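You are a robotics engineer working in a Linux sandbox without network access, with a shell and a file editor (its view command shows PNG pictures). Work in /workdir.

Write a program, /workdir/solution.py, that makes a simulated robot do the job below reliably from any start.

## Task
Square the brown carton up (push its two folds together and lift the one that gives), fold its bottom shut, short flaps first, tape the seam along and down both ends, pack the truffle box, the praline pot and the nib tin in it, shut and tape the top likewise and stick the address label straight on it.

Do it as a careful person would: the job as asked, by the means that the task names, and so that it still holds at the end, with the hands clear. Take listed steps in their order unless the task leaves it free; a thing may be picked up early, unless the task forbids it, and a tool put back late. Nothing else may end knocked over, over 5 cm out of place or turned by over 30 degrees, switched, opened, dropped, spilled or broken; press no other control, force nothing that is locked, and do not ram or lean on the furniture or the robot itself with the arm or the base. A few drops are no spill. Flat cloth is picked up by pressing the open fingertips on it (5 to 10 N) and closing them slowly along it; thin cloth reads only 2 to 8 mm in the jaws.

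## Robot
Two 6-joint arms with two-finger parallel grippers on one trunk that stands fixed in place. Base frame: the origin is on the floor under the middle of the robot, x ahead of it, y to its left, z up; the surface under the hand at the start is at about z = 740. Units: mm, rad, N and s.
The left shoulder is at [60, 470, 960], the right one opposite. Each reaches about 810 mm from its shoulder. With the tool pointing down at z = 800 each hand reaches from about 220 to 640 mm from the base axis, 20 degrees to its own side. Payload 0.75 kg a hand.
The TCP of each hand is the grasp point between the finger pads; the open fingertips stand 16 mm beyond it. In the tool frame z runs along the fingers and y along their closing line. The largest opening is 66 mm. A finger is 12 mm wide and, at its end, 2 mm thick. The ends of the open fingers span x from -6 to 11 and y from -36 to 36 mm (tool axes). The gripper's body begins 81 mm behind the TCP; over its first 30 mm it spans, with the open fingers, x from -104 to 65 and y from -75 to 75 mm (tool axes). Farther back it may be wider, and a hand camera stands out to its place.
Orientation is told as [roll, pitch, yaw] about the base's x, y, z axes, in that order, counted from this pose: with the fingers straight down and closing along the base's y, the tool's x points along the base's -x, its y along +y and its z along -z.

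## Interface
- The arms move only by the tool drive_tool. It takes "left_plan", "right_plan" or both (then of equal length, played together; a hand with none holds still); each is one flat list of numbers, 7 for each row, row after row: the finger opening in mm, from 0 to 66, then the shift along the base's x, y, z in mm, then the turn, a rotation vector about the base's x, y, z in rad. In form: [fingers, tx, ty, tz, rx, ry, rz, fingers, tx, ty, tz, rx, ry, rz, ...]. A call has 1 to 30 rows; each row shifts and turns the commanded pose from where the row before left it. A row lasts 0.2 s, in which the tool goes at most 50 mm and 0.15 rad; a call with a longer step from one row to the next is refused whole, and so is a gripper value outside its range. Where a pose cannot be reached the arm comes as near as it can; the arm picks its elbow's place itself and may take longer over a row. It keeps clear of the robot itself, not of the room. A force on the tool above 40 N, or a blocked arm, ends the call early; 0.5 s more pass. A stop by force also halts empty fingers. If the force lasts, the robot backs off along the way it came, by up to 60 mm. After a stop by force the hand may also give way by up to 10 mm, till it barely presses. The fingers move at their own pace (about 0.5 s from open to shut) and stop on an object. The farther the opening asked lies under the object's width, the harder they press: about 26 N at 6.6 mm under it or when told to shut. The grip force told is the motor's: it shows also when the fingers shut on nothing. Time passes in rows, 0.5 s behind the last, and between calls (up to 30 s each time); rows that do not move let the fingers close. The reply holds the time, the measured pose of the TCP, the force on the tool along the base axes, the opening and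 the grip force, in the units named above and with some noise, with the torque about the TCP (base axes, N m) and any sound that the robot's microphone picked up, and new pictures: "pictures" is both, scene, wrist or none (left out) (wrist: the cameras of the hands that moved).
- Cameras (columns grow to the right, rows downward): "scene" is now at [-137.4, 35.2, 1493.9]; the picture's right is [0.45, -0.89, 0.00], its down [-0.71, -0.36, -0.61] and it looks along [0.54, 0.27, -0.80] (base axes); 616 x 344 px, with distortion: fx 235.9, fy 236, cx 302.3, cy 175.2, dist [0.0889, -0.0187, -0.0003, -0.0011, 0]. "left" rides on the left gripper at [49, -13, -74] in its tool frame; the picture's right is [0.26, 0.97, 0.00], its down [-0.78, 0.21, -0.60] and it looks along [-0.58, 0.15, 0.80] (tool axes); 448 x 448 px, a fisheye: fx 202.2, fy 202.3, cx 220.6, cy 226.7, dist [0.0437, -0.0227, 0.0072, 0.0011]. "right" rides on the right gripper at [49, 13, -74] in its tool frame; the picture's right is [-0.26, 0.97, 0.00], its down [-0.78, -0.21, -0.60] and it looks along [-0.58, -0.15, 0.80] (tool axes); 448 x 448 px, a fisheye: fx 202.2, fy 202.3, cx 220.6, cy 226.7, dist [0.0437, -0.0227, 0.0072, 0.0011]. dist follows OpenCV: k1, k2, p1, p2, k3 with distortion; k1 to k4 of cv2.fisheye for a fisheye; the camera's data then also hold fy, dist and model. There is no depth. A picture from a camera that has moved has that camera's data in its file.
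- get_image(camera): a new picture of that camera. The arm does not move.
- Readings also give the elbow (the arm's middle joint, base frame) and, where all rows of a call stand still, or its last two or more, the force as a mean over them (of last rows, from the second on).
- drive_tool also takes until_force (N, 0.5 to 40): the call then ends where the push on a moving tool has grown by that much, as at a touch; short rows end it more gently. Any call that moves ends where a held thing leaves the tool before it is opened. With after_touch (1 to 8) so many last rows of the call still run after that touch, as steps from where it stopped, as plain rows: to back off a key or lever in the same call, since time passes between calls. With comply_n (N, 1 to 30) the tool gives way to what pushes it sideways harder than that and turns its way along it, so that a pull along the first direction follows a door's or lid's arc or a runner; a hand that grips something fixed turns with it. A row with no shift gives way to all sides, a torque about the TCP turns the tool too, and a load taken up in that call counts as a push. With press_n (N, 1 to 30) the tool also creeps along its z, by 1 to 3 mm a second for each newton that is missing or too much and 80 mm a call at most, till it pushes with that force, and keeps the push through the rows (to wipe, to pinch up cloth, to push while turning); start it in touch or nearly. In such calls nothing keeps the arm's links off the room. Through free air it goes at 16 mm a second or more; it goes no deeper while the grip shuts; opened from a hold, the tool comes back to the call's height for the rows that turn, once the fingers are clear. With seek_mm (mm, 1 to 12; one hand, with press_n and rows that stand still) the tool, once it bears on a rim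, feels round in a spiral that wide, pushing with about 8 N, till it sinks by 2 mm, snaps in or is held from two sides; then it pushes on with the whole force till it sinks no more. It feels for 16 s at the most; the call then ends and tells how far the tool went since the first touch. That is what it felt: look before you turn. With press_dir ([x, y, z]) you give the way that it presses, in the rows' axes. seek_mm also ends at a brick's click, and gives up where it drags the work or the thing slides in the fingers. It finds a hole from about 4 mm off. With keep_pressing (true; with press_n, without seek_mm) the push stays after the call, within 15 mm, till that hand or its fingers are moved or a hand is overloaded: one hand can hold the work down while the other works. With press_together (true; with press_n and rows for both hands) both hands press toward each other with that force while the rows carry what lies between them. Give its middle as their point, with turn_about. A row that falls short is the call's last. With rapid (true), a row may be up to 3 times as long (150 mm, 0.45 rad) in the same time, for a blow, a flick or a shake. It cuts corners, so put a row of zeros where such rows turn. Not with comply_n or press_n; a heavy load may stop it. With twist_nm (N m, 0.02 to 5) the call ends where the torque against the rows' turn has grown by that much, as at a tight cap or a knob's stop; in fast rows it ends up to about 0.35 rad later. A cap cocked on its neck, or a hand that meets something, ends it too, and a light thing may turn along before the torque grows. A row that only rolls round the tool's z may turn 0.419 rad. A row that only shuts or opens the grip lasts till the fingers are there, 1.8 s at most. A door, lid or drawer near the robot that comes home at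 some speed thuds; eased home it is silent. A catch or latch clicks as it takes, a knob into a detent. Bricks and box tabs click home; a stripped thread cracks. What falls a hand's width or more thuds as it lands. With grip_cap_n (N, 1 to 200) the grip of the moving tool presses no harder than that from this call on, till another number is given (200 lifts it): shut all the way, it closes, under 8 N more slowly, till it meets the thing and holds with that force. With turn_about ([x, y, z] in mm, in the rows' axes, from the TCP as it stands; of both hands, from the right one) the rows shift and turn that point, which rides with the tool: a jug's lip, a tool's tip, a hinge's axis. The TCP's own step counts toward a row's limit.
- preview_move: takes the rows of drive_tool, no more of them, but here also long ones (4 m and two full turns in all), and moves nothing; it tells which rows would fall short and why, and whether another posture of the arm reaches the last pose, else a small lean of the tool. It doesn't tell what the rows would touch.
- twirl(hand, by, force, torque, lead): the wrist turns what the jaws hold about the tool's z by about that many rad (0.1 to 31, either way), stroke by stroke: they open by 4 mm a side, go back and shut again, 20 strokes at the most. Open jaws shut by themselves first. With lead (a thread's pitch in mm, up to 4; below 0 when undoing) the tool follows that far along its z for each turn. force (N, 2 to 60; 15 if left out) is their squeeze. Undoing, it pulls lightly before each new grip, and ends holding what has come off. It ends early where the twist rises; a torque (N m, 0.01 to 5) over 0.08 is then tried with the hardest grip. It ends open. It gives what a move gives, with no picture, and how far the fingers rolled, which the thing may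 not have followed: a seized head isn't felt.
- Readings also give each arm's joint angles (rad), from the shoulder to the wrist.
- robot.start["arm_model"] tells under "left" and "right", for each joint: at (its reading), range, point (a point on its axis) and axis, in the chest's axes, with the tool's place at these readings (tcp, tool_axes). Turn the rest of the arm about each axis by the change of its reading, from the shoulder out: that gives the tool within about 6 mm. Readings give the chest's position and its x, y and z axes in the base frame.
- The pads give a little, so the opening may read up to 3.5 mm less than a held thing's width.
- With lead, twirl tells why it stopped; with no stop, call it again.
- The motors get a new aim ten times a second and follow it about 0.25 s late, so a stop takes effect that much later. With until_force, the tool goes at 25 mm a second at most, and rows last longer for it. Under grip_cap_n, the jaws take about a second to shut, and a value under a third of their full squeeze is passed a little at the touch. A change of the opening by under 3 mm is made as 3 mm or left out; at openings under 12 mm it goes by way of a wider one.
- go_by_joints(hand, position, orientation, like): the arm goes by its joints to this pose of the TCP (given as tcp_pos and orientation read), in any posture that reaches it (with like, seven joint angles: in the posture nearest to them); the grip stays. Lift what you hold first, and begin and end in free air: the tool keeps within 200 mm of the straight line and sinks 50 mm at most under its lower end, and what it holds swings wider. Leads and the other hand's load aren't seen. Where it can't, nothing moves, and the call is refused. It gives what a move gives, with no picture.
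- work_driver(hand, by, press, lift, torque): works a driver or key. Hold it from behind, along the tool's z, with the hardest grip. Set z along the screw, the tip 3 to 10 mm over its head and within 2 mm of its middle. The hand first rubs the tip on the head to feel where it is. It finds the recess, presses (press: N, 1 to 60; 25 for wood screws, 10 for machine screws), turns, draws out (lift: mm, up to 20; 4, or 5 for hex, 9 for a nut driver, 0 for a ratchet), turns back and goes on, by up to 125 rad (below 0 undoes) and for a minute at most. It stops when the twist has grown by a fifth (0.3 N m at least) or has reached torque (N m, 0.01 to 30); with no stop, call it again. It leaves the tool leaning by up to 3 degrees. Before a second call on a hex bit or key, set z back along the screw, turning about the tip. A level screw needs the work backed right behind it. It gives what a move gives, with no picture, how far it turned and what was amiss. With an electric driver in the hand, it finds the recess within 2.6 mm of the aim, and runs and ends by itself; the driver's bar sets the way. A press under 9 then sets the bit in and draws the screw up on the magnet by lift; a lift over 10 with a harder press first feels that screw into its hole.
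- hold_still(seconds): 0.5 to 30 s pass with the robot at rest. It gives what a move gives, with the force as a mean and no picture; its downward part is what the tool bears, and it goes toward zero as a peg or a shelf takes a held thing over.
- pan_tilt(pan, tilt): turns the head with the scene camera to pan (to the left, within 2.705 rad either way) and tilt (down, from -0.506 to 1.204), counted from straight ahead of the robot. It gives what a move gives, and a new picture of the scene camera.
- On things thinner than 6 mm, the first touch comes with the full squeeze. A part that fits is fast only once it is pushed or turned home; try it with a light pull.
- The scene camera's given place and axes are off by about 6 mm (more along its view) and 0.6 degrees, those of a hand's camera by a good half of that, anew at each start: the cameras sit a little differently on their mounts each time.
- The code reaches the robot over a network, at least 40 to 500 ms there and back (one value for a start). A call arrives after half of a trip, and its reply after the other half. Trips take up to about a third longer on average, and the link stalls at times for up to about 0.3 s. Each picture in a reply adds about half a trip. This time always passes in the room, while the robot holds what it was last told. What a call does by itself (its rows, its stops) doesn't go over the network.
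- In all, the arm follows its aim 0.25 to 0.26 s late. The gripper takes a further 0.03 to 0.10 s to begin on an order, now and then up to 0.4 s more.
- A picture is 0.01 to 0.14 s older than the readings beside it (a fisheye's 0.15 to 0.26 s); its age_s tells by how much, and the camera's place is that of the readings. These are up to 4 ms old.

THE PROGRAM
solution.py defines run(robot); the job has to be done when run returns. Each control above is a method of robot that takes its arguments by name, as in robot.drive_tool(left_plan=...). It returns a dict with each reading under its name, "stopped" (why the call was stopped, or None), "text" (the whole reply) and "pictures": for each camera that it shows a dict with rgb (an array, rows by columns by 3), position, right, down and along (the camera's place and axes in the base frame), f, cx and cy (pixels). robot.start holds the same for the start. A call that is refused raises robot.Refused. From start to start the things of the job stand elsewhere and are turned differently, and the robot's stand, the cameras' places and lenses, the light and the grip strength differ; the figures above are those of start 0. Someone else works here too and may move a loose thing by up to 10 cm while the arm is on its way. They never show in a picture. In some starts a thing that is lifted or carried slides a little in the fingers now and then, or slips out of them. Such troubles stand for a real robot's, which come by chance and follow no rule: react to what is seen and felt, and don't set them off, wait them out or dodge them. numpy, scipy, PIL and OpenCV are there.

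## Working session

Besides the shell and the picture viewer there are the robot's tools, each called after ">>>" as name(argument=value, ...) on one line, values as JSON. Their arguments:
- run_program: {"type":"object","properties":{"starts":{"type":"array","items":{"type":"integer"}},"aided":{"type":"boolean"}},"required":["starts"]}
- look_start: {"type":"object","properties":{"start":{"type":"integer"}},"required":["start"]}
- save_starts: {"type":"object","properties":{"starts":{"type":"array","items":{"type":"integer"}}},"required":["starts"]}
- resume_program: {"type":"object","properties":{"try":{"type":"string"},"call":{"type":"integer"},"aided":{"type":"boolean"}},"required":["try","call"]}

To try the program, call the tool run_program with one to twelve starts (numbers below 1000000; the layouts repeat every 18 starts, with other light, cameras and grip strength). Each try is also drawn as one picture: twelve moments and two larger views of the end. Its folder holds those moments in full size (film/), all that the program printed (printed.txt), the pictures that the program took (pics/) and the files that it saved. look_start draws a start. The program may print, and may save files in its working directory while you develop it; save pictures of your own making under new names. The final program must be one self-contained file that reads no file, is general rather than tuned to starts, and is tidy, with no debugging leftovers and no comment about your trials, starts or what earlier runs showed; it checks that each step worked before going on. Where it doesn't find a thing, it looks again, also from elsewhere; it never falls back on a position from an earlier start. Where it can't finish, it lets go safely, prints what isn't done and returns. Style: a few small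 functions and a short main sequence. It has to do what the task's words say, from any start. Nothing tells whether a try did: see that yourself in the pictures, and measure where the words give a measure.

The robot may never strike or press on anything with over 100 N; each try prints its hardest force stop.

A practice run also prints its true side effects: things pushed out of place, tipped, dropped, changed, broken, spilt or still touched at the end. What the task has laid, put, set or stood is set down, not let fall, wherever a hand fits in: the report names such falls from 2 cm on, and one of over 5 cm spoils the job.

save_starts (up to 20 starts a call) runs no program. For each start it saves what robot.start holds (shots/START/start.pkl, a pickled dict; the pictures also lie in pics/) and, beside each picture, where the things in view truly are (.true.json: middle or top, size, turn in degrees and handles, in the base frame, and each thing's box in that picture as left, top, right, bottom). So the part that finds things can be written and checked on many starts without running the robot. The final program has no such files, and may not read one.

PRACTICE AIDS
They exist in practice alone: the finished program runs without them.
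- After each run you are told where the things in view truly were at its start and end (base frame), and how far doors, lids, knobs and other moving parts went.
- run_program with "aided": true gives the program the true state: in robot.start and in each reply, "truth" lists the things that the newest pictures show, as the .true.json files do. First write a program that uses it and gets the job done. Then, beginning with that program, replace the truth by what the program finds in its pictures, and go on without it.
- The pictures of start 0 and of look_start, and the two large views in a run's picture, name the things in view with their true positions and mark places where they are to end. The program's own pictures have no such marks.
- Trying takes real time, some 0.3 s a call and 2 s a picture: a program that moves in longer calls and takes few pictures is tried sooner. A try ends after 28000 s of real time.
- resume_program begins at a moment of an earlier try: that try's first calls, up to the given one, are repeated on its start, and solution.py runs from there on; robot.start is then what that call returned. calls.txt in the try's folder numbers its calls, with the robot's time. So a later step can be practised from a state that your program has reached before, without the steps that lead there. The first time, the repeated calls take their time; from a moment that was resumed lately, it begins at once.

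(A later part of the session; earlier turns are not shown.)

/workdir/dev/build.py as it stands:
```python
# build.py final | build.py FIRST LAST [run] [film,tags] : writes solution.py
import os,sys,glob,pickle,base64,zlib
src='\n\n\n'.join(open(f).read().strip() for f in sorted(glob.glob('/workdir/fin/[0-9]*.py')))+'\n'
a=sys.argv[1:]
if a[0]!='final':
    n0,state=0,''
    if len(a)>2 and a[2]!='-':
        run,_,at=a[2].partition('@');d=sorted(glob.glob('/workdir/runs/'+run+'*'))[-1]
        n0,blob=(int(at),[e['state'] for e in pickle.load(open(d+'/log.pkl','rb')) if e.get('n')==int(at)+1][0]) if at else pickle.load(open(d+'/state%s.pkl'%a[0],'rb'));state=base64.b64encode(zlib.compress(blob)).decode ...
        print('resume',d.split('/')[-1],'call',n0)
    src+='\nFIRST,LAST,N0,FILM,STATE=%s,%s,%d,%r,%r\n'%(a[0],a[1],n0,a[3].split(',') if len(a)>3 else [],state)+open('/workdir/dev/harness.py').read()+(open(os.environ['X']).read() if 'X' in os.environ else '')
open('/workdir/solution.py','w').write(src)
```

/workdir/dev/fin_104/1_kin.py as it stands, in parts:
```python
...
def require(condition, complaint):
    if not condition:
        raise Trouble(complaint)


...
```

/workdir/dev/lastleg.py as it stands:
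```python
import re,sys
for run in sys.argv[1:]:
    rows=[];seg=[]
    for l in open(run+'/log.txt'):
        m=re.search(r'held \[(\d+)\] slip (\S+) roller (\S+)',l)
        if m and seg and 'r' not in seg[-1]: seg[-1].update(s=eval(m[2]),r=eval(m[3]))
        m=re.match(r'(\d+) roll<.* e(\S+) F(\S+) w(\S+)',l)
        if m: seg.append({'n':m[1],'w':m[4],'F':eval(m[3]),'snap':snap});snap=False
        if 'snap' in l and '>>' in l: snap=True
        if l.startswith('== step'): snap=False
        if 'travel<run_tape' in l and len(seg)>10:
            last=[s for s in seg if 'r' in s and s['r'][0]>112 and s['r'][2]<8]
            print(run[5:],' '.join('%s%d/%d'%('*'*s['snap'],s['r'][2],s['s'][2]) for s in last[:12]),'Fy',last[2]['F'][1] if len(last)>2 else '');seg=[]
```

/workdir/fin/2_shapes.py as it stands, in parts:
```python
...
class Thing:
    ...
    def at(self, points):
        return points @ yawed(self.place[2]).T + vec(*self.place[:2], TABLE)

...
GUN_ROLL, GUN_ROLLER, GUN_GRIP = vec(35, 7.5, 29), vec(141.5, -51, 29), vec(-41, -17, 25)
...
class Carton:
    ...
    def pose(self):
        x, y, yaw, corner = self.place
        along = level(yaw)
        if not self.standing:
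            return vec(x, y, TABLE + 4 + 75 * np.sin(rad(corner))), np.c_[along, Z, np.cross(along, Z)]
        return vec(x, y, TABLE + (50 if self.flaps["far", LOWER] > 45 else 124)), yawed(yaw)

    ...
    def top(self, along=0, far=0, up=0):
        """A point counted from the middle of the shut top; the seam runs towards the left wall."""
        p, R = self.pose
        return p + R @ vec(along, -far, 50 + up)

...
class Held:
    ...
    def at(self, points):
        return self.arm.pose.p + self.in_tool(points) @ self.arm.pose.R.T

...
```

>>> resume_program(try="105_start135", call=181, aided=true)

```text
start 135: the program ran to its end; ended at 776 s after 144 calls; force stops 0; side effects: none; picture: runs/107_start135/film.png
truly, at the start (base frame, mm): truffle box middle [342.0, 144.0, 757.0], turned -13.0 degrees; brown carton inside top [438.0, -73.0, 818.0], turned -82.0 degrees; praline pot middle [603.0, 88.0, 773.0], turned 32.0 degrees; nib tin middle [338.0, 292.0, 776.0], turned 52.0 degrees; address label middle [477.0, 260.0, 815.0], turned -86.0 degrees; brown carton left bottom flap middle [393.0, -44.0, 748.0], turned to 0.0 degrees (shut 90.0, open 0.0); brown carton front bottom flap middle [394.0, -79.0, 742.0], turned to 0.0 degrees (shut 90.0, open 0.0); brown carton back bottom flap middle [414.0, -228.0, 751.0], turned to 0.0 degrees (shut 90.0, open 0.0); brown carton left wall middle [475.0, -33.0, 748.0], turned to 2.0 degrees (shut 90.0, open 0.0); brown carton back wall middle [500.0, -216.0, 751.0], turned to 178.0 degrees (shut 90.0, open 0.0); brown carton left top flap middle [557.0, -22.0, 748.0], turned to 0.0 degrees (shut 90.0, open 0.0); brown carton front top flap middle [565.0, -56.0, 742.0],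 turned to 0.0 degrees (shut 90.0, open 0.0); brown carton back top flap middle [585.0, -205.0, 751.0], turned to 0.0 degrees (shut 90.0, open 0.0); label feeder middle [503.0, 262.0, 777.0], turned -86.0 degrees
truly, at the end (base frame, mm): brown carton middle [336.0, -196.0, 864.0], turned -53.0 degrees; truffle box middle [342.0, 144.0, 757.0], turned -13.0 degrees; brown carton inside top [398.0, -150.0, 906.0], turned -53.0 degrees; praline pot middle [603.0, 88.0, 773.0], turned 32.0 degrees; nib tin middle [338.0, 292.0, 776.0], turned 52.0 degrees; address label middle [477.0, 260.0, 815.0], turned -86.0 degrees; brown carton right bottom flap middle [445.0, -211.0, 907.0], turned to 91.3 degrees (shut 90.0, open 0.0); brown carton right wall middle [467.0, -242.0, 864.0], turned to 87.5 degrees (shut 90.0, open 0.0); brown carton front bottom flap middle [367.0, -173.0, 912.0], turned to 90.2 degrees (shut 90.0, open 0.0); red tape gun middle [500.0, -536.0, 769.0], turned 24.0 degrees; brown carton back bottom flap middle [433.0, -132.0, 912.0], turned to 90.3 degrees (shut 90.0, open 0.0); brown carton right top flap middle [466.0, -242.0, 782.0], turned to -0.0 degrees (shut 90.0, open 0.0); brown carton front top flap middle [337.0, -195.0, 778.0], turned to 0.9 degrees (shut 90.0, open 0.0); label feeder middle [503.0, 262.0, 777.0], turned -86.0 degrees; brown carton left bottom flap middle [355.0, -94.0, 907.0], turned to 91.7 degrees (shut 90.0, open 0.0); brown carton back wall middle [464.0, -109.0, 864.0], turned to 92.5 degrees (shut 90.0, open 0.0)
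truly, parts that move: brown carton left bottom flap turns from 90 (shut) to 0 (open) degrees: 0 at the start, 0 to 152.7 on the way, 91.7 at the end; brown carton front bottom flap turns from 90 (shut) to 0 (open) degrees: 0 at the start, 0 to 90.4 on the way, 90.2 at the end; brown carton back bottom flap turns from 90 (shut) to 0 (open) degrees: 0 at the start, -0.6 to 90.3 on the way, 90.3 at the end; brown carton left wall turns from 90 (shut) to 0 (open) degrees: 2 at the start, 2 to 135 on the way, 87.5 at the end; brown carton back wall turns from 90 (shut) to 0 (open) degrees: 178 at the start, 45 to 178 on the way, 92.5 at the end; brown carton left top flap turns from 90 (shut) to 0 (open) degrees: 0 at the start, 0 to 0 on the way, 0 at the end; brown carton front top flap turns from 90 (shut) to 0 (open) degrees: 0 at the start, -0.3 to 2.8 on the way, 0.9 at the end; brown carton back top flap turns from 90 (shut) to 0 (open) degrees: 0 at the start, -1.3 to 0.7 on the way, 0.4 at the end
Trouble with taping the bottom: the tape gun has slid too far forwards in the fingers.
```

```bash
cd /workdir && python3 dev/lastleg.py runs/107_start135; grep -E "tape [rls]|== " runs/107_start135/log.txt | cut -c1-120; grep -E "held" runs/107_start135/log.txt | sed -n 1,9p | cut -c1-90
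cat > dev/x_mid.py <<'E'

check_gun1=check_gun
def check_gun(cell,gun):
    check_gun1(cell,gun)
    r=(gun.at(GUN_ROLLER)-cell.carton.top())@cell.carton.pose[1]
    if sys._getframe(1).f_code.co_name=='roll':
        require(not(cell.retries==0 and r[0]>-45),'test: mid seam')
        require(not(cell.retries==1 and r[0]>110 and r[2]<-20),'test: last leg')
E
X=dev/x_mid.py python3 dev/build.py 12 14 105_start138
```

```text
107_start135 -2/1 -18/-4 -16/-4 -18/-4 -29/-5 -31/-5 -40/-6 *-38/-7 -36/-7 -35/-7 -36/-7 -23/-5 Fy 19
== step 5 taping the bottom call 181 cpu 1
== step 5 taping the bottom call 218 cpu 10
    tape scene [-2,-4,-3,-3,-5,-3,-4,2,-4,-5,-1,-3,1,5,3]
    tape scene [76,75,70,66,70,77,73,78,78,75,74,77,79,75,76]
    tape left [106,86,65,68,65,68,61,65,63,65,68,26,0]
    tape right [61,43,41,41,38,41,44,43,45,43,45,45,-1]
== step 6 laying the tape gun aside call 324 cpu 23
== end call 325 cpu 23
      held [0] slip [0,0,0,0,0,0] roller [-467,147,-107] vs truth [5,10,-16]
      held [100] slip [0,-3,2,-8,0,-8] roller [-472,136,-89] vs truth [0,0,1]
      held [100] slip [0,-4,0,-8,0,-6] roller [-165,-16,47] vs truth [-5,1,-2]
      held [100] slip [0,-4,0,-7,0,-6] roller [-162,-7,13] vs truth [-5,2,-1]
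      held [100] slip [0,-4,0,-8,0,-6] roller [-151,-5,-34] vs truth [-4,2,-3]
      held [100] slip [0,-3,1,-9,0,-7] roller [-425,77,-82] vs truth [1,0,0]
      held [100] slip [0,-1,2,0,0,-3] roller [-422,77,-100] vs truth [0,0,-1]
      held [100] slip [0,-1,1,1,0,-1] roller [-165,-15,46] vs truth [-4,2,-1]
      held [100] slip [0,-1,1,1,0,-1] roller [-163,-9,14] vs truth [-5,2,-2]
resume 105_start138 call 509
```

>>> resume_program(try="105_start138", call=509, aided=true)

```text
start 138: the program ran to its end; ended at 1555 s after 199 calls; force stops 0; side effects: none; picture: runs/108_start138/film.png
truly, at the start (base frame, mm): brown carton middle [436.0, -35.0, 742.0], turned -93.0 degrees; truffle box middle [446.0, 242.0, 757.0], turned 88.0 degrees; brown carton inside top [394.0, -33.0, 818.0], turned -93.0 degrees; praline pot middle [361.0, 165.0, 773.0], turned -37.0 degrees; nib tin middle [335.0, 306.0, 776.0], turned -50.0 degrees; address label middle [615.0, 200.0, 815.0], turned -90.0 degrees; brown carton front bottom flap middle [350.0, -31.0, 742.0], turned to 0.0 degrees (shut 90.0, open 0.0); brown carton left bottom flap middle [355.0, 4.0, 748.0], turned to 0.0 degrees (shut 90.0, open 0.0); brown carton back bottom flap middle [342.0, -180.0, 751.0], turned to 0.0 degrees (shut 90.0, open 0.0); brown carton left wall middle [438.0, 0.0, 748.0], turned to 2.0 degrees (shut 90.0, open 0.0); brown carton back wall middle [428.0, -185.0, 751.0], turned to 178.0 degrees (shut 90.0, open 0.0); brown carton left top flap middle [520.0, -4.0, 748.0], turned to 0.0 degrees (shut 90.0, open 0.0); brown carton front top flap middle [522.0, -40.0, 742.0], turned to 0.0 degrees (shut 90.0, open 0.0); brown carton back top flap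 middle [514.0, -189.0, 751.0], turned to 0.0 degrees (shut 90.0, open 0.0); label feeder middle [641.0, 200.0, 777.0], turned -90.0 degrees
truly, at the end (base frame, mm): brown carton middle [448.0, -113.0, 790.0], turned -54.0 degrees; address label middle [412.0, -142.0, 840.0], turned -144.0 degrees; brown carton right top flap middle [430.0, -220.0, 834.0], turned to 89.9 degrees (shut 90.0, open 0.0); brown carton back top flap middle [358.0, -185.0, 838.0], turned to 90.2 degrees (shut 90.0, open 0.0); brown carton back wall middle [327.0, -207.0, 790.0], turned to 92.2 degrees (shut 90.0, open 0.0); brown carton right wall middle [453.0, -250.0, 790.0], turned to 87.8 degrees (shut 90.0, open 0.0); red tape gun middle [506.0, -464.0, 769.0], turned 10.0 degrees; brown carton front top flap middle [417.0, -135.0, 838.0], turned to 90.2 degrees (shut 90.0, open 0.0); brown carton left top flap middle [345.0, -100.0, 834.0], turned to 89.9 degrees (shut 90.0, open 0.0)
truly, parts that move: brown carton front bottom flap turns from 90 (shut) to 0 (open) degrees: 0 at the start, 0 to 90.3 on the way, 90 at the end; brown carton left bottom flap turns from 90 (shut) to 0 (open) degrees: 0 at the start, 0 to 149.1 on the way, 89.7 at the end; brown carton back bottom flap turns from 90 (shut) to 0 (open) degrees: 0 at the start, 0 to 90.3 on the way, 90 at the end; brown carton left wall turns from 90 (shut) to 0 (open) degrees: 2 at the start, 2 to 135 on the way, 87.8 at the end; brown carton back wall turns from 90 (shut) to 0 (open) degrees: 178 at the start, 45 to 178 on the way, 92.2 at the end; brown carton left top flap turns from 90 (shut) to 0 (open) degrees: 0 at the start, -0.5 to 99.9 on the way, 89.9 at the end; brown carton front top flap turns from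 90 (shut) to 0 (open) degrees: 0 at the start, -0.2 to 90.3 on the way, 90.2 at the end; brown carton back top flap turns from 90 (shut) to 0 (open) degrees: 0 at the start, -0.3 to 90.4 on the way, 90.2 at the end
Trouble with taping the top: test: mid seam.
Trouble with taping the top: test: last leg.
```

```bash
cd /workdir; grep -E "tape [rls]|== |snap|fit s carton|Trouble" runs/108_start138/log.txt | cut -c1-125; ls runs/108_start138/film; cat dev/ends.py
```

```text
== step 12 taping the top call 509 cpu 1
  520 fit s carton [394,-161,126,89] q 98 err [ 5.7 -0.7  0.3  1. ] z790
  523 fit s carton [394,-161,127,89] q 100 err [ 5.5 -0.5  0.6  0.8] z790
    raise Trouble(complaint)
<run_path>.Trouble: test: mid seam
   >> heard: snap
  561 fit s carton [394,-161,127,89] q 97 err [ 6.3 -1.5  0.7  0.8] z790
  561 fit s carton [394,-160,126,90] q 63 err [ 6.1 -0.5  0.2  2. ] z790
  561 fit s carton [394,-161,127,89] q 70 err [ 6.4 -1.1  0.7  1.2] z790
  561 fit s carton [394,-160,126,90] q 73 err [ 6.1 -0.5  0.3  2. ] z790
  561 fit s carton [393,-160,126,90] q 89 err [ 5.6 -0.8  0.4  1.9] z790
  561 fit s carton [394,-161,127,89] q 96 err [ 6.3 -1.5  0.7  0.8] z790
== step 12 taping the top call 561 cpu 9
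  562 fit s carton [393,-161,127,89] q 99 err [ 5.8 -1.1  0.6  1.1] z790 flaps [85,82] bbf=90 btf=90 ftf=90 ltf=90 rtf=90
    tape scene [76,79,77,79,63,13,3,4,1,-1,3,-1,2,1,6]
  578 fit s carton [394,-161,126,89] q 97 err [ 6.3 -1.1  0.6  0.9] z790
  581 fit s carton [394,-161,127,89] q 97 err [ 6.2 -1.1  0.6  0.7] z790
    raise Trouble(complaint)
<run_path>.Trouble: test: last leg
   >> heard: snap
  641 fit s carton [393,-160,127,88] q 97 err [ 5.7 -1.3  0.9  0.7] z790
  641 fit s carton [393,-160,126,89] q 62 err [ 5.5 -0.7  0.7  1.6] z790
  641 fit s carton [393,-160,127,89] q 71 err [ 5.6 -1.2  1.1  0.7] z790
  641 fit s carton [393,-159,126,89] q 73 err [ 5.2 -0.3  0.7  1.7] z790
  641 fit s carton [392,-159,126,90] q 91 err [ 4.7 -0.4  0.7  1.7] z790
  641 fit s carton [393,-160,127,88] q 97 err [ 5.7 -1.2  0.9  0.7] z790
== step 12 taping the top call 641 cpu 23
  642 fit s carton [393,-160,127,89] q 99 err [ 5.3 -1.   0.9  0.9] z790 flaps [84,82] btf=90 rtf=90
    tape scene [74,81,79,80,78,78,81,80,79,79,83,83,82,84,72]
    tape left [106,106,85,64,66,66,63,61,57,54,54,54,57]
    tape right [64,56,49,61,48,53,52,58,62,66,59,57,55]
== step 13 sticking the label on call 649 cpu 23
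  650 fit s carton [393,-160,127,88] q 96 err [ 5.7 -1.2  0.9  0.6] z790
  661 fit s carton [393,-160,126,88] q 97 err [ 6.  -0.8  0.5  0.6] z790
  664 fit s carton [394,-161,126,88] q 85 err [ 6.7 -1.5  0.5  0.2] z790
  688 fit s carton [394,-162,127,88] q 84 err [ 6.6 -1.6  0.7  0.5] z790
== step 14 putting the tape gun back call 689 cpu 27
== end call 708 cpu 28
00_0s.png
01_83s.png
02_182s.png
03_292s.png
04_583s.png
05_896s.png
06_1123s.png
07_1259s.png
08_1426s.png
09_1447s.png
10_1511s.png
11_1555s.png
import sys,glob,cv2,numpy as np,json,os
# ends.py RUN starts... : last scene crop, and the wrist views of both tape ends (top taping)
rows=[]
for s in sys.argv[2:]:
    P=sorted(glob.glob('/workdir/runs/%s_start%s/pics/*.png'%(sys.argv[1],s)),key=lambda f:int(os.path.basename(f).split('_')[0]))
    sc=[f for f in P if 'scene' in f][-1];im=cv2.imread(sc)[85:225,270:440];t=[cv2.resize(im,(291,240),interpolation=cv2.INTER_CUBIC)]
    L=[i for i,f in enumerate(P[:-1]) if i>30 and 'left' in f and 'right' in P[i+1] and 'scene' in P[i-1] and 'scene' in P[i-2] and 'right' in P[i-3]]
    for i in (L[0],L[-1]):
        for f in P[i:i+2]: t.append(cv2.resize(cv2.imread(f)[0:330,60:390],(240,240),interpolation=cv2.INTER_AREA))
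    r=np.hstack(t);cv2.putText(r,s,(3,18),0,.7,(0,255,255),2);rows.append(r)
cv2.imwrite('/tmp/e.png',np.vstack(rows))
```

```bash
cd /workdir && python3 dev/build.py final && python3 -m py_compile solution.py && (python3 -m pyflakes solution.py 2>/dev/null; true) && diff dev/solution_104.py solution.py | grep -c '^[<>]'; grep -c -i -E "harness|truth|open\(|pickle" solution.py; awk 'length>135' solution.py | wc -l; cp solution.py dev/solution_109.py; rm -rf dev/fin_109; cp -r fin dev/fin_109
```

```text
45
0
0
```

>>> run_program(starts=[144,145,146,147,148,149,150,151,152,153,154,155])

```text
start 144: the program ran to its end; ended at 1684 s after 714 calls; force stops 0; side effects: none; picture: runs/109_start144/film.png
truly, at the start (base frame, mm): truffle box middle [578.0, 88.0, 757.0], turned 3.0 degrees; brown carton inside top [438.0, -55.0, 818.0], turned -90.0 degrees; praline pot middle [405.0, 134.0, 773.0], turned 6.0 degrees; nib tin middle [380.0, 346.0, 776.0], turned 5.0 degrees; address label middle [615.0, 200.0, 815.0], turned -90.0 degrees; brown carton front bottom flap middle [394.0, -55.0, 742.0], turned to 0.0 degrees (shut 90.0, open 0.0); brown carton left bottom flap middle [398.0, -20.0, 748.0], turned to 0.0 degrees (shut 90.0, open 0.0); brown carton back bottom flap middle [394.0, -205.0, 751.0], turned to 0.0 degrees (shut 90.0, open 0.0); brown carton left wall middle [480.0, -20.0, 748.0], turned to 2.0 degrees (shut 90.0, open 0.0); brown carton back wall middle [480.0, -205.0, 751.0], turned to 178.0 degrees (shut 90.0, open 0.0); label feeder middle [641.0, 200.0, 777.0], turned -90.0 degrees; brown carton left top flap middle [562.0, -20.0, 748.0], turned to 0.0 degrees (shut 90.0, open 0.0); brown carton front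 top flap middle [566.0, -55.0, 742.0], turned to 0.0 degrees (shut 90.0, open 0.0); brown carton back top flap middle [566.0, -205.0, 751.0], turned to 0.0 degrees (shut 90.0, open 0.0)
truly, at the end (base frame, mm): brown carton middle [446.0, -110.0, 790.0], turned -56.0 degrees; address label middle [414.0, -139.0, 840.0], turned -145.0 degrees; brown carton right top flap middle [425.0, -218.0, 833.0], turned to 91.2 degrees (shut 90.0, open 0.0); brown carton back top flap middle [354.0, -181.0, 838.0], turned to 90.2 degrees (shut 90.0, open 0.0); brown carton right wall middle [447.0, -249.0, 790.0], turned to 87.6 degrees (shut 90.0, open 0.0); brown carton back wall middle [323.0, -202.0, 790.0], turned to 92.4 degrees (shut 90.0, open 0.0); red tape gun middle [504.0, -464.0, 769.0], turned 10.0 degrees; brown carton front top flap middle [415.0, -132.0, 838.0], turned to 90.2 degrees (shut 90.0, open 0.0); brown carton left top flap middle [344.0, -95.0, 834.0], turned to 89.9 degrees (shut 90.0, open 0.0)
truly, parts that move: brown carton front bottom flap turns from 90 (shut) to 0 (open) degrees: 0 at the start, 0 to 90.4 on the way, 90 at the end; brown carton left bottom flap turns from 90 (shut) to 0 (open) degrees: 0 at the start, 0 to 151.3 on the way, 89.7 at the end; brown carton back bottom flap turns from 90 (shut) to 0 (open) degrees: 0 at the start, 0 to 90.4 on the way, 90 at the end; brown carton left wall turns from 90 (shut) to 0 (open) degrees: 2 at the start, 2 to 135 on the way, 87.6 at the end; brown carton back wall turns from 90 (shut) to 0 (open) degrees: 178 at the start, 45 to 178 on the way, 92.4 at the end; brown carton left top flap turns from 90 (shut) to 0 (open) degrees: 0 at the start, -0.1 to 100 on the way, 89.9 at the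 end; brown carton front top flap turns from 90 (shut) to 0 (open) degrees: 0 at the start, 0 to 90.3 on the way, 90.2 at the end; brown carton back top flap turns from 90 (shut) to 0 (open) degrees: 0 at the start, 0 to 90.4 on the way, 90.2 at the end
Trouble with packing the truffle box: stopped in row 7 (right hand): the held thing left the tool; the commanded pose is now the measured one.

start 145: the program ran to its end; ended at 1370 s after 655 calls; force stops 0; side effects: none; picture: runs/109_start145/film.png
truly, at the start (base frame, mm): truffle box middle [495.0, 131.0, 757.0], turned 169.0 degrees; brown carton inside top [438.0, -55.0, 818.0], turned -90.0 degrees; praline pot middle [369.0, 118.0, 773.0], turned -7.0 degrees; nib tin middle [342.0, 278.0, 776.0], turned -19.0 degrees; address label middle [615.0, 200.0, 815.0], turned -90.0 degrees; brown carton front bottom flap middle [394.0, -55.0, 742.0], turned to 0.0 degrees (shut 90.0, open 0.0); brown carton left bottom flap middle [398.0, -20.0, 748.0], turned to 0.0 degrees (shut 90.0, open 0.0); brown carton back bottom flap middle [394.0, -205.0, 751.0], turned to 0.0 degrees (shut 90.0, open 0.0); brown carton left wall middle [480.0, -20.0, 748.0], turned to 2.0 degrees (shut 90.0, open 0.0); brown carton back wall middle [480.0, -205.0, 751.0], turned to 178.0 degrees (shut 90.0, open 0.0); label feeder middle [641.0, 200.0, 777.0], turned -90.0 degrees; brown carton left top flap middle [562.0, -20.0, 748.0], turned to 0.0 degrees (shut 90.0, open 0.0); brown carton front top flap middle [566.0, -55.0, 742.0], turned to 0.0 degrees (shut 90.0, open 0.0); brown carton back top flap middle [566.0, -205.0, 751.0], turned to 0.0 degrees (shut 90.0, open 0.0)
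truly, at the end (base frame, mm): brown carton middle [461.0, -117.0, 790.0], turned -56.0 degrees; address label middle [425.0, -147.0, 840.0], turned -147.0 degrees; brown carton right top flap middle [439.0, -223.0, 834.0], turned to 90.7 degrees (shut 90.0, open 0.0); brown carton back top flap middle [367.0, -185.0, 838.0], turned to 90.2 degrees (shut 90.0, open 0.0); brown carton right wall middle [461.0, -255.0, 790.0], turned to 88.5 degrees (shut 90.0, open 0.0); brown carton back wall middle [336.0, -206.0, 790.0], turned to 91.5 degrees (shut 90.0, open 0.0); red tape gun middle [504.0, -466.0, 769.0], turned 11.0 degrees; brown carton front top flap middle [429.0, -139.0, 838.0], turned to 90.2 degrees (shut 90.0, open 0.0); brown carton left top flap middle [358.0, -100.0, 834.0], turned to 89.9 degrees (shut 90.0, open 0.0)
truly, parts that move: brown carton front bottom flap turns from 90 (shut) to 0 (open) degrees: 0 at the start, 0 to 90.3 on the way, 90 at the end; brown carton left bottom flap turns from 90 (shut) to 0 (open) degrees: 0 at the start, 0 to 149.8 on the way, 89.7 at the end; brown carton back bottom flap turns from 90 (shut) to 0 (open) degrees: 0 at the start, 0 to 90.3 on the way, 90 at the end; brown carton left wall turns from 90 (shut) to 0 (open) degrees: 2 at the start, 2 to 135 on the way, 88.5 at the end; brown carton back wall turns from 90 (shut) to 0 (open) degrees: 178 at the start, 45 to 178 on the way, 91.5 at the end; brown carton left top flap turns from 90 (shut) to 0 (open) degrees: 0 at the start, -0.3 to 99.9 on the way, 89.9 at the end; brown carton front top flap turns from 90 (shut) to 0 (open) degrees: 0 at the start, -0.1 to 90.3 on the way, 90.2 at the end; brown carton back top flap turns from 90 (shut) to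 0 (open) degrees: 0 at the start, -0.2 to 90.6 on the way, 90.2 at the end

start 146: the program ran to its end; ended at 1378 s after 657 calls; force stops 0; side effects: none; picture: runs/109_start146/film.png
truly, at the start (base frame, mm): truffle box middle [585.0, 83.0, 757.0], turned -62.0 degrees; brown carton inside top [469.0, -113.0, 818.0], turned -89.0 degrees; praline pot middle [472.0, 274.0, 773.0], turned 31.0 degrees; nib tin middle [414.0, 148.0, 776.0], turned 168.0 degrees; address label middle [616.0, 263.0, 815.0], turned -122.0 degrees; brown carton front bottom flap middle [425.0, -114.0, 742.0], turned to 0.0 degrees (shut 90.0, open 0.0); brown carton left bottom flap middle [429.0, -79.0, 748.0], turned to 0.0 degrees (shut 90.0, open 0.0); brown carton back bottom flap middle [427.0, -264.0, 751.0], turned to 0.0 degrees (shut 90.0, open 0.0); brown carton left wall middle [511.0, -78.0, 748.0], turned to 2.0 degrees (shut 90.0, open 0.0); brown carton back wall middle [514.0, -263.0, 751.0], turned to 178.0 degrees (shut 90.0, open 0.0); brown carton left top flap middle [594.0, -77.0, 748.0], turned to 0.0 degrees (shut 90.0, open 0.0); brown carton front top flap middle [598.0, -112.0, 742.0], turned to 0.0 degrees (shut 90.0, open 0.0); brown carton back top flap middle [600.0, -262.0, 751.0], turned to 0.0 degrees (shut 90.0, open 0.0); label feeder middle [638.0, 249.0, 777.0], turned -122.0 degrees
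truly, at the end (base frame, mm): brown carton middle [451.0, -115.0, 790.0], turned -54.0 degrees; address label middle [415.0, -137.0, 840.0], turned -144.0 degrees; brown carton right top flap middle [433.0, -223.0, 834.0], turned to 89.9 degrees (shut 90.0, open 0.0); brown carton back top flap middle [361.0, -187.0, 838.0], turned to 90.2 degrees (shut 90.0, open 0.0); brown carton back wall middle [330.0, -209.0, 790.0], turned to 92.4 degrees (shut 90.0, open 0.0); brown carton right wall middle [456.0, -253.0, 790.0], turned to 87.6 degrees (shut 90.0, open 0.0); brown carton front top flap middle [420.0, -137.0, 838.0], turned to 90.2 degrees (shut 90.0, open 0.0); red tape gun middle [560.0, -441.0, 769.0], turned 16.0 degrees; brown carton left top flap middle [349.0, -101.0, 834.0], turned to 89.9 degrees (shut 90.0, open 0.0)
truly, parts that move: brown carton front bottom flap turns from 90 (shut) to 0 (open) degrees: 0 at the start, 0 to 90.4 on the way, 90 at the end; brown carton left bottom flap turns from 90 (shut) to 0 (open) degrees: 0 at the start, 0 to 152.5 on the way, 89.7 at the end; brown carton back bottom flap turns from 90 (shut) to 0 (open) degrees: 0 at the start, 0 to 90.3 on the way, 90 at the end; brown carton left wall turns from 90 (shut) to 0 (open) degrees: 2 at the start, 2 to 135 on the way, 87.6 at the end; brown carton back wall turns from 90 (shut) to 0 (open) degrees: 178 at the start, 45 to 178 on the way, 92.4 at the end; brown carton left top flap turns from 90 (shut) to 0 (open) degrees: 0 at the start, -0.3 to 99.8 on the way, 89.9 at the end; brown carton front top flap turns from 90 (shut) to 0 (open) degrees: 0 at the start, -0.6 to 90.3 on the way, 90.2 at the end; brown carton back top flap turns from 90 (shut) to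 0 (open) degrees: 0 at the start, -0.1 to 90.4 on the way, 90.2 at the end

start 147: the program ran to its end; ended at 1333 s after 659 calls; force stops 0; side effects: none; picture: runs/109_start147/film.png
truly, at the start (base frame, mm): brown carton middle [437.0, -92.0, 742.0], turned -69.0 degrees; truffle box middle [464.0, 281.0, 757.0], turned 29.0 degrees; brown carton inside top [398.0, -107.0, 818.0], turned -69.0 degrees; praline pot middle [399.0, 171.0, 773.0], turned 175.0 degrees; nib tin middle [342.0, 308.0, 776.0], turned 168.0 degrees; address label middle [641.0, 169.0, 815.0], turned -61.0 degrees; brown carton left bottom flap middle [348.0, -89.0, 748.0], turned to 0.0 degrees (shut 90.0, open 0.0); brown carton front bottom flap middle [357.0, -123.0, 742.0], turned to 0.0 degrees (shut 90.0, open 0.0); brown carton left wall middle [425.0, -59.0, 748.0], turned to 2.0 degrees (shut 90.0, open 0.0); brown carton left top flap middle [501.0, -30.0, 748.0], turned to 0.0 degrees (shut 90.0, open 0.0); brown carton back bottom flap middle [411.0, -263.0, 751.0], turned to 0.0 degrees (shut 90.0, open 0.0); brown carton front top flap middle [518.0, -61.0, 742.0], turned to 0.0 degrees (shut 90.0, open 0.0); brown carton back wall middle [491.0, -232.0, 751.0], turned to 178.0 degrees (shut 90.0, open 0.0); label feeder middle [664.0, 182.0, 777.0], turned -61.0 degrees; brown carton back top flap middle [572.0, -201.0, 751.0], turned to 0.0 degrees (shut 90.0, open 0.0)
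truly, at the end (base frame, mm): brown carton middle [461.0, -123.0, 790.0], turned -55.0 degrees; address label middle [426.0, -156.0, 840.0], turned -144.0 degrees; brown carton right top flap middle [441.0, -231.0, 834.0], turned to 89.9 degrees (shut 90.0, open 0.0); brown carton back top flap middle [370.0, -194.0, 838.0], turned to 90.2 degrees (shut 90.0, open 0.0); brown carton back wall middle [338.0, -216.0, 790.0], turned to 92.4 degrees (shut 90.0, open 0.0); brown carton right wall middle [464.0, -261.0, 790.0], turned to 87.6 degrees (shut 90.0, open 0.0); brown carton front top flap middle [430.0, -145.0, 838.0], turned to 90.2 degrees (shut 90.0, open 0.0); brown carton left top flap middle [359.0, -108.0, 834.0], turned to 89.9 degrees (shut 90.0, open 0.0); red tape gun middle [620.0, -478.0, 769.0], turned 21.0 degrees
truly, parts that move: brown carton left bottom flap turns from 90 (shut) to 0 (open) degrees: 0 at the start, 0 to 149.8 on the way, 89.7 at the end; brown carton front bottom flap turns from 90 (shut) to 0 (open) degrees: 0 at the start, 0 to 90.3 on the way, 90 at the end; brown carton left wall turns from 90 (shut) to 0 (open) degrees: 2 at the start, 2 to 135 on the way, 87.6 at the end; brown carton left top flap turns from 90 (shut) to 0 (open) degrees: 0 at the start, 0 to 99.9 on the way, 89.9 at the end; brown carton back bottom flap turns from 90 (shut) to 0 (open) degrees: 0 at the start, -1.4 to 90.3 on the way, 90 at the end; brown carton front top flap turns from 90 (shut) to 0 (open) degrees: 0 at the start, 0 to 90.3 on the way, 90.2 at the end; brown carton back wall turns from 90 (shut) to 0 (open) degrees: 178 at the start, 45 to 178 on the way, 92.4 at the end; brown carton back top flap turns from 90 (shut) to 0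 (open) degrees: 0 at the start, -0.3 to 90.4 on the way, 90.2 at the end

start 148: the program ran to its end; ended at 1641 s after 660 calls; force stops 0; side effects: none; picture: runs/109_start148/film.png
truly, at the start (base frame, mm): brown carton middle [368.0, -149.0, 742.0], turned -78.0 degrees; truffle box middle [473.0, 243.0, 757.0], turned -52.0 degrees; brown carton inside top [327.0, -158.0, 818.0], turned -78.0 degrees; praline pot middle [446.0, 106.0, 773.0], turned 103.0 degrees; nib tin middle [310.0, 284.0, 776.0], turned -172.0 degrees; address label middle [591.0, 36.0, 815.0], turned -64.0 degrees; brown carton left bottom flap middle [280.0, -132.0, 748.0], turned to 0.0 degrees (shut 90.0, open 0.0); brown carton front bottom flap middle [284.0, -167.0, 742.0], turned to 0.0 degrees (shut 90.0, open 0.0); brown carton left wall middle [361.0, -115.0, 748.0], turned to 2.0 degrees (shut 90.0, open 0.0); brown carton back bottom flap middle [316.0, -314.0, 751.0], turned to 0.0 degrees (shut 90.0, open 0.0); brown carton left top flap middle [441.0, -97.0, 748.0], turned to 0.0 degrees (shut 90.0, open 0.0); brown carton back wall middle [400.0, -296.0, 751.0], turned to 178.0 degrees (shut 90.0, open 0.0); brown carton front top flap middle [453.0, -131.0, 742.0], turned to 0.0 degrees (shut 90.0, open 0.0); brown carton back top flap middle [484.0, -277.0, 751.0], turned to 0.0 degrees (shut 90.0, open 0.0); red tape gun middle [495.0, -453.0, 769.0], turned 16.0 degrees
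truly, at the end (base frame, mm): brown carton middle [449.0, -119.0, 790.0], turned -57.0 degrees; address label middle [411.0, -144.0, 840.0], turned -148.0 degrees; brown carton right top flap middle [425.0, -226.0, 834.0], turned to 89.8 degrees (shut 90.0, open 0.0); brown carton back top flap middle [355.0, -186.0, 838.0], turned to 90.1 degrees (shut 90.0, open 0.0); brown carton right wall middle [447.0, -257.0, 790.0], turned to 87.5 degrees (shut 90.0, open 0.0); brown carton back wall middle [323.0, -207.0, 790.0], turned to 92.5 degrees (shut 90.0, open 0.0); red tape gun middle [496.0, -450.0, 769.0], turned 16.0 degrees; brown carton front top flap middle [417.0, -139.0, 838.0], turned to 90.1 degrees (shut 90.0, open 0.0); brown carton left top flap middle [347.0, -100.0, 834.0], turned to 89.8 degrees (shut 90.0, open 0.0)
truly, parts that move: brown carton left bottom flap turns from 90 (shut) to 0 (open) degrees: 0 at the start, 0 to 148.7 on the way, 89.7 at the end; brown carton front bottom flap turns from 90 (shut) to 0 (open) degrees: 0 at the start, 0 to 90.3 on the way, 90 at the end; brown carton left wall turns from 90 (shut) to 0 (open) degrees: 2 at the start, 2 to 135 on the way, 87.5 at the end; brown carton back bottom flap turns from 90 (shut) to 0 (open) degrees: 0 at the start, 0 to 90.3 on the way, 90 at the end; brown carton left top flap turns from 90 (shut) to 0 (open) degrees: 0 at the start, -0.4 to 99.9 on the way, 89.8 at the end; brown carton back wall turns from 90 (shut) to 0 (open) degrees: 178 at the start, 45 to 178 on the way, 92.5 at the end; brown carton front top flap turns from 90 (shut) to 0 (open) degrees: 0 at the start, -0.3 to 90.3 on the way, 90.1 at the end; brown carton back top flap turns from 90 (shut) to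 0 (open) degrees: 0 at the start, -1.1 to 90.4 on the way, 90.1 at the end

start 149: the program ran to its end; ended at 1321 s after 658 calls; force stops 0; side effects: none; picture: runs/109_start149/film.png
truly, at the start (base frame, mm): truffle box middle [505.0, 219.0, 757.0], turned 112.0 degrees; brown carton inside top [465.0, -53.0, 818.0], turned -90.0 degrees; praline pot middle [396.0, 134.0, 773.0], turned 70.0 degrees; nib tin middle [405.0, 275.0, 776.0], turned -57.0 degrees; address label middle [680.0, 173.0, 815.0], turned -54.0 degrees; brown carton left bottom flap middle [425.0, -18.0, 748.0], turned to 0.0 degrees (shut 90.0, open 0.0); brown carton front bottom flap middle [421.0, -54.0, 742.0], turned to 0.0 degrees (shut 90.0, open 0.0); brown carton back bottom flap middle [422.0, -203.0, 751.0], turned to 0.0 degrees (shut 90.0, open 0.0); brown carton left wall middle [507.0, -18.0, 748.0], turned to 2.0 degrees (shut 90.0, open 0.0); brown carton back wall middle [508.0, -203.0, 751.0], turned to 178.0 degrees (shut 90.0, open 0.0); brown carton left top flap middle [589.0, -17.0, 748.0], turned to 0.0 degrees (shut 90.0, open 0.0); brown carton front top flap middle [594.0, -52.0, 742.0], turned to 0.0 degrees (shut 90.0, open 0.0); brown carton back top flap middle [594.0, -202.0, 751.0], turned to 0.0 degrees (shut 90.0, open 0.0)
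truly, at the end (base frame, mm): brown carton middle [458.0, -114.0, 790.0], turned -57.0 degrees; address label middle [420.0, -138.0, 840.0], turned -148.0 degrees; brown carton right top flap middle [434.0, -220.0, 834.0], turned to 89.9 degrees (shut 90.0, open 0.0); brown carton back top flap middle [364.0, -181.0, 838.0], turned to 90.2 degrees (shut 90.0, open 0.0); brown carton right wall middle [455.0, -252.0, 790.0], turned to 87.5 degrees (shut 90.0, open 0.0); brown carton back wall middle [332.0, -202.0, 790.0], turned to 92.5 degrees (shut 90.0, open 0.0); brown carton front top flap middle [426.0, -134.0, 838.0], turned to 90.2 degrees (shut 90.0, open 0.0); brown carton left top flap middle [357.0, -95.0, 834.0], turned to 89.9 degrees (shut 90.0, open 0.0); red tape gun middle [624.0, -460.0, 769.0], turned -17.0 degrees
truly, parts that move: brown carton left bottom flap turns from 90 (shut) to 0 (open) degrees: 0 at the start, 0 to 150 on the way, 89.7 at the end; brown carton front bottom flap turns from 90 (shut) to 0 (open) degrees: 0 at the start, 0 to 90.3 on the way, 90 at the end; brown carton back bottom flap turns from 90 (shut) to 0 (open) degrees: 0 at the start, -0.1 to 90.3 on the way, 90 at the end; brown carton left wall turns from 90 (shut) to 0 (open) degrees: 2 at the start, 2 to 135 on the way, 87.5 at the end; brown carton back wall turns from 90 (shut) to 0 (open) degrees: 178 at the start, 45 to 178 on the way, 92.5 at the end; brown carton left top flap turns from 90 (shut) to 0 (open) degrees: 0 at the start, -0.1 to 99.8 on the way, 89.9 at the end; brown carton front top flap turns from 90 (shut) to 0 (open) degrees: 0 at the start, -0.2 to 90.3 on the way, 90.2 at the end; brown carton back top flap turns from 90 (shut)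 to 0 (open) degrees: 0 at the start, -1.8 to 90.4 on the way, 90.2 at the end

start 150: the program ran to its end; ended at 1719 s after 677 calls; force stops 0; side effects: none; picture: runs/109_start150/film.png
truly, at the start (base frame, mm): brown carton middle [395.0, -111.0, 742.0], turned -66.0 degrees; truffle box middle [475.0, 250.0, 757.0], turned 8.0 degrees; brown carton inside top [356.0, -128.0, 818.0], turned -66.0 degrees; praline pot middle [395.0, 113.0, 773.0], turned 51.0 degrees; nib tin middle [267.0, 304.0, 776.0], turned -92.0 degrees; address label middle [569.0, 57.0, 815.0], turned -67.0 degrees; brown carton left bottom flap middle [305.0, -112.0, 748.0], turned to 0.0 degrees (shut 90.0, open 0.0); brown carton left wall middle [380.0, -79.0, 748.0], turned to 2.0 degrees (shut 90.0, open 0.0); brown carton front bottom flap middle [316.0, -146.0, 742.0], turned to 0.0 degrees (shut 90.0, open 0.0); brown carton left top flap middle [456.0, -46.0, 748.0], turned to 0.0 degrees (shut 90.0, open 0.0); brown carton front top flap middle [474.0, -76.0, 742.0], turned to 0.0 degrees (shut 90.0, open 0.0); brown carton back bottom flap middle [376.0, -283.0, 751.0], turned to 0.0 degrees (shut 90.0, open 0.0); brown carton back wall middle [455.0, -248.0, 751.0], turned to 178.0 degrees (shut 90.0, open 0.0); label feeder middle [593.0, 67.0, 777.0], turned -67.0 degrees; brown carton back top flap middle [534.0, -213.0, 751.0], turned to 0.0 degrees (shut 90.0, open 0.0)
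truly, at the end (base frame, mm): brown carton middle [461.0, -121.0, 790.0], turned -57.0 degrees; address label middle [421.0, -150.0, 840.0], turned -148.0 degrees; brown carton right top flap middle [438.0, -228.0, 834.0], turned to 90.9 degrees (shut 90.0, open 0.0); brown carton back top flap middle [368.0, -189.0, 838.0], turned to 90.1 degrees (shut 90.0, open 0.0); brown carton right wall middle [460.0, -259.0, 790.0], turned to 87.6 degrees (shut 90.0, open 0.0); brown carton back wall middle [336.0, -209.0, 790.0], turned to 92.4 degrees (shut 90.0, open 0.0); brown carton front top flap middle [429.0, -141.0, 838.0], turned to 90.2 degrees (shut 90.0, open 0.0); red tape gun middle [556.0, -443.0, 769.0], turned 15.0 degrees; brown carton left top flap middle [360.0, -103.0, 834.0], turned to 89.9 degrees (shut 90.0, open 0.0)
truly, parts that move: brown carton left bottom flap turns from 90 (shut) to 0 (open) degrees: 0 at the start, -0.2 to 153.6 on the way, 89.7 at the end; brown carton left wall turns from 90 (shut) to 0 (open) degrees: 2 at the start, 2 to 135 on the way, 87.6 at the end; brown carton front bottom flap turns from 90 (shut) to 0 (open) degrees: 0 at the start, 0 to 90.4 on the way, 90 at the end; brown carton left top flap turns from 90 (shut) to 0 (open) degrees: 0 at the start, -0.3 to 99.9 on the way, 89.9 at the end; brown carton front top flap turns from 90 (shut) to 0 (open) degrees: 0 at the start, -0.1 to 90.3 on the way, 90.2 at the end; brown carton back bottom flap turns from 90 (shut) to 0 (open) degrees: 0 at the start, 0 to 90.4 on the way, 90 at the end; brown carton back wall turns from 90 (shut) to 0 (open) degrees: 178 at the start, 45 to 178 on the way, 92.4 at the end; brown carton back top flap turns from 90 (shut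) to 0 (open) degrees: 0 at the start, -0.8 to 90.4 on the way, 90.1 at the end
Trouble with squaring the carton up: the carton's folds do not give.

start 151: the program ran to its end; ended at 1352 s after 662 calls; force stops 0; side effects: none; picture: runs/109_start151/film.png
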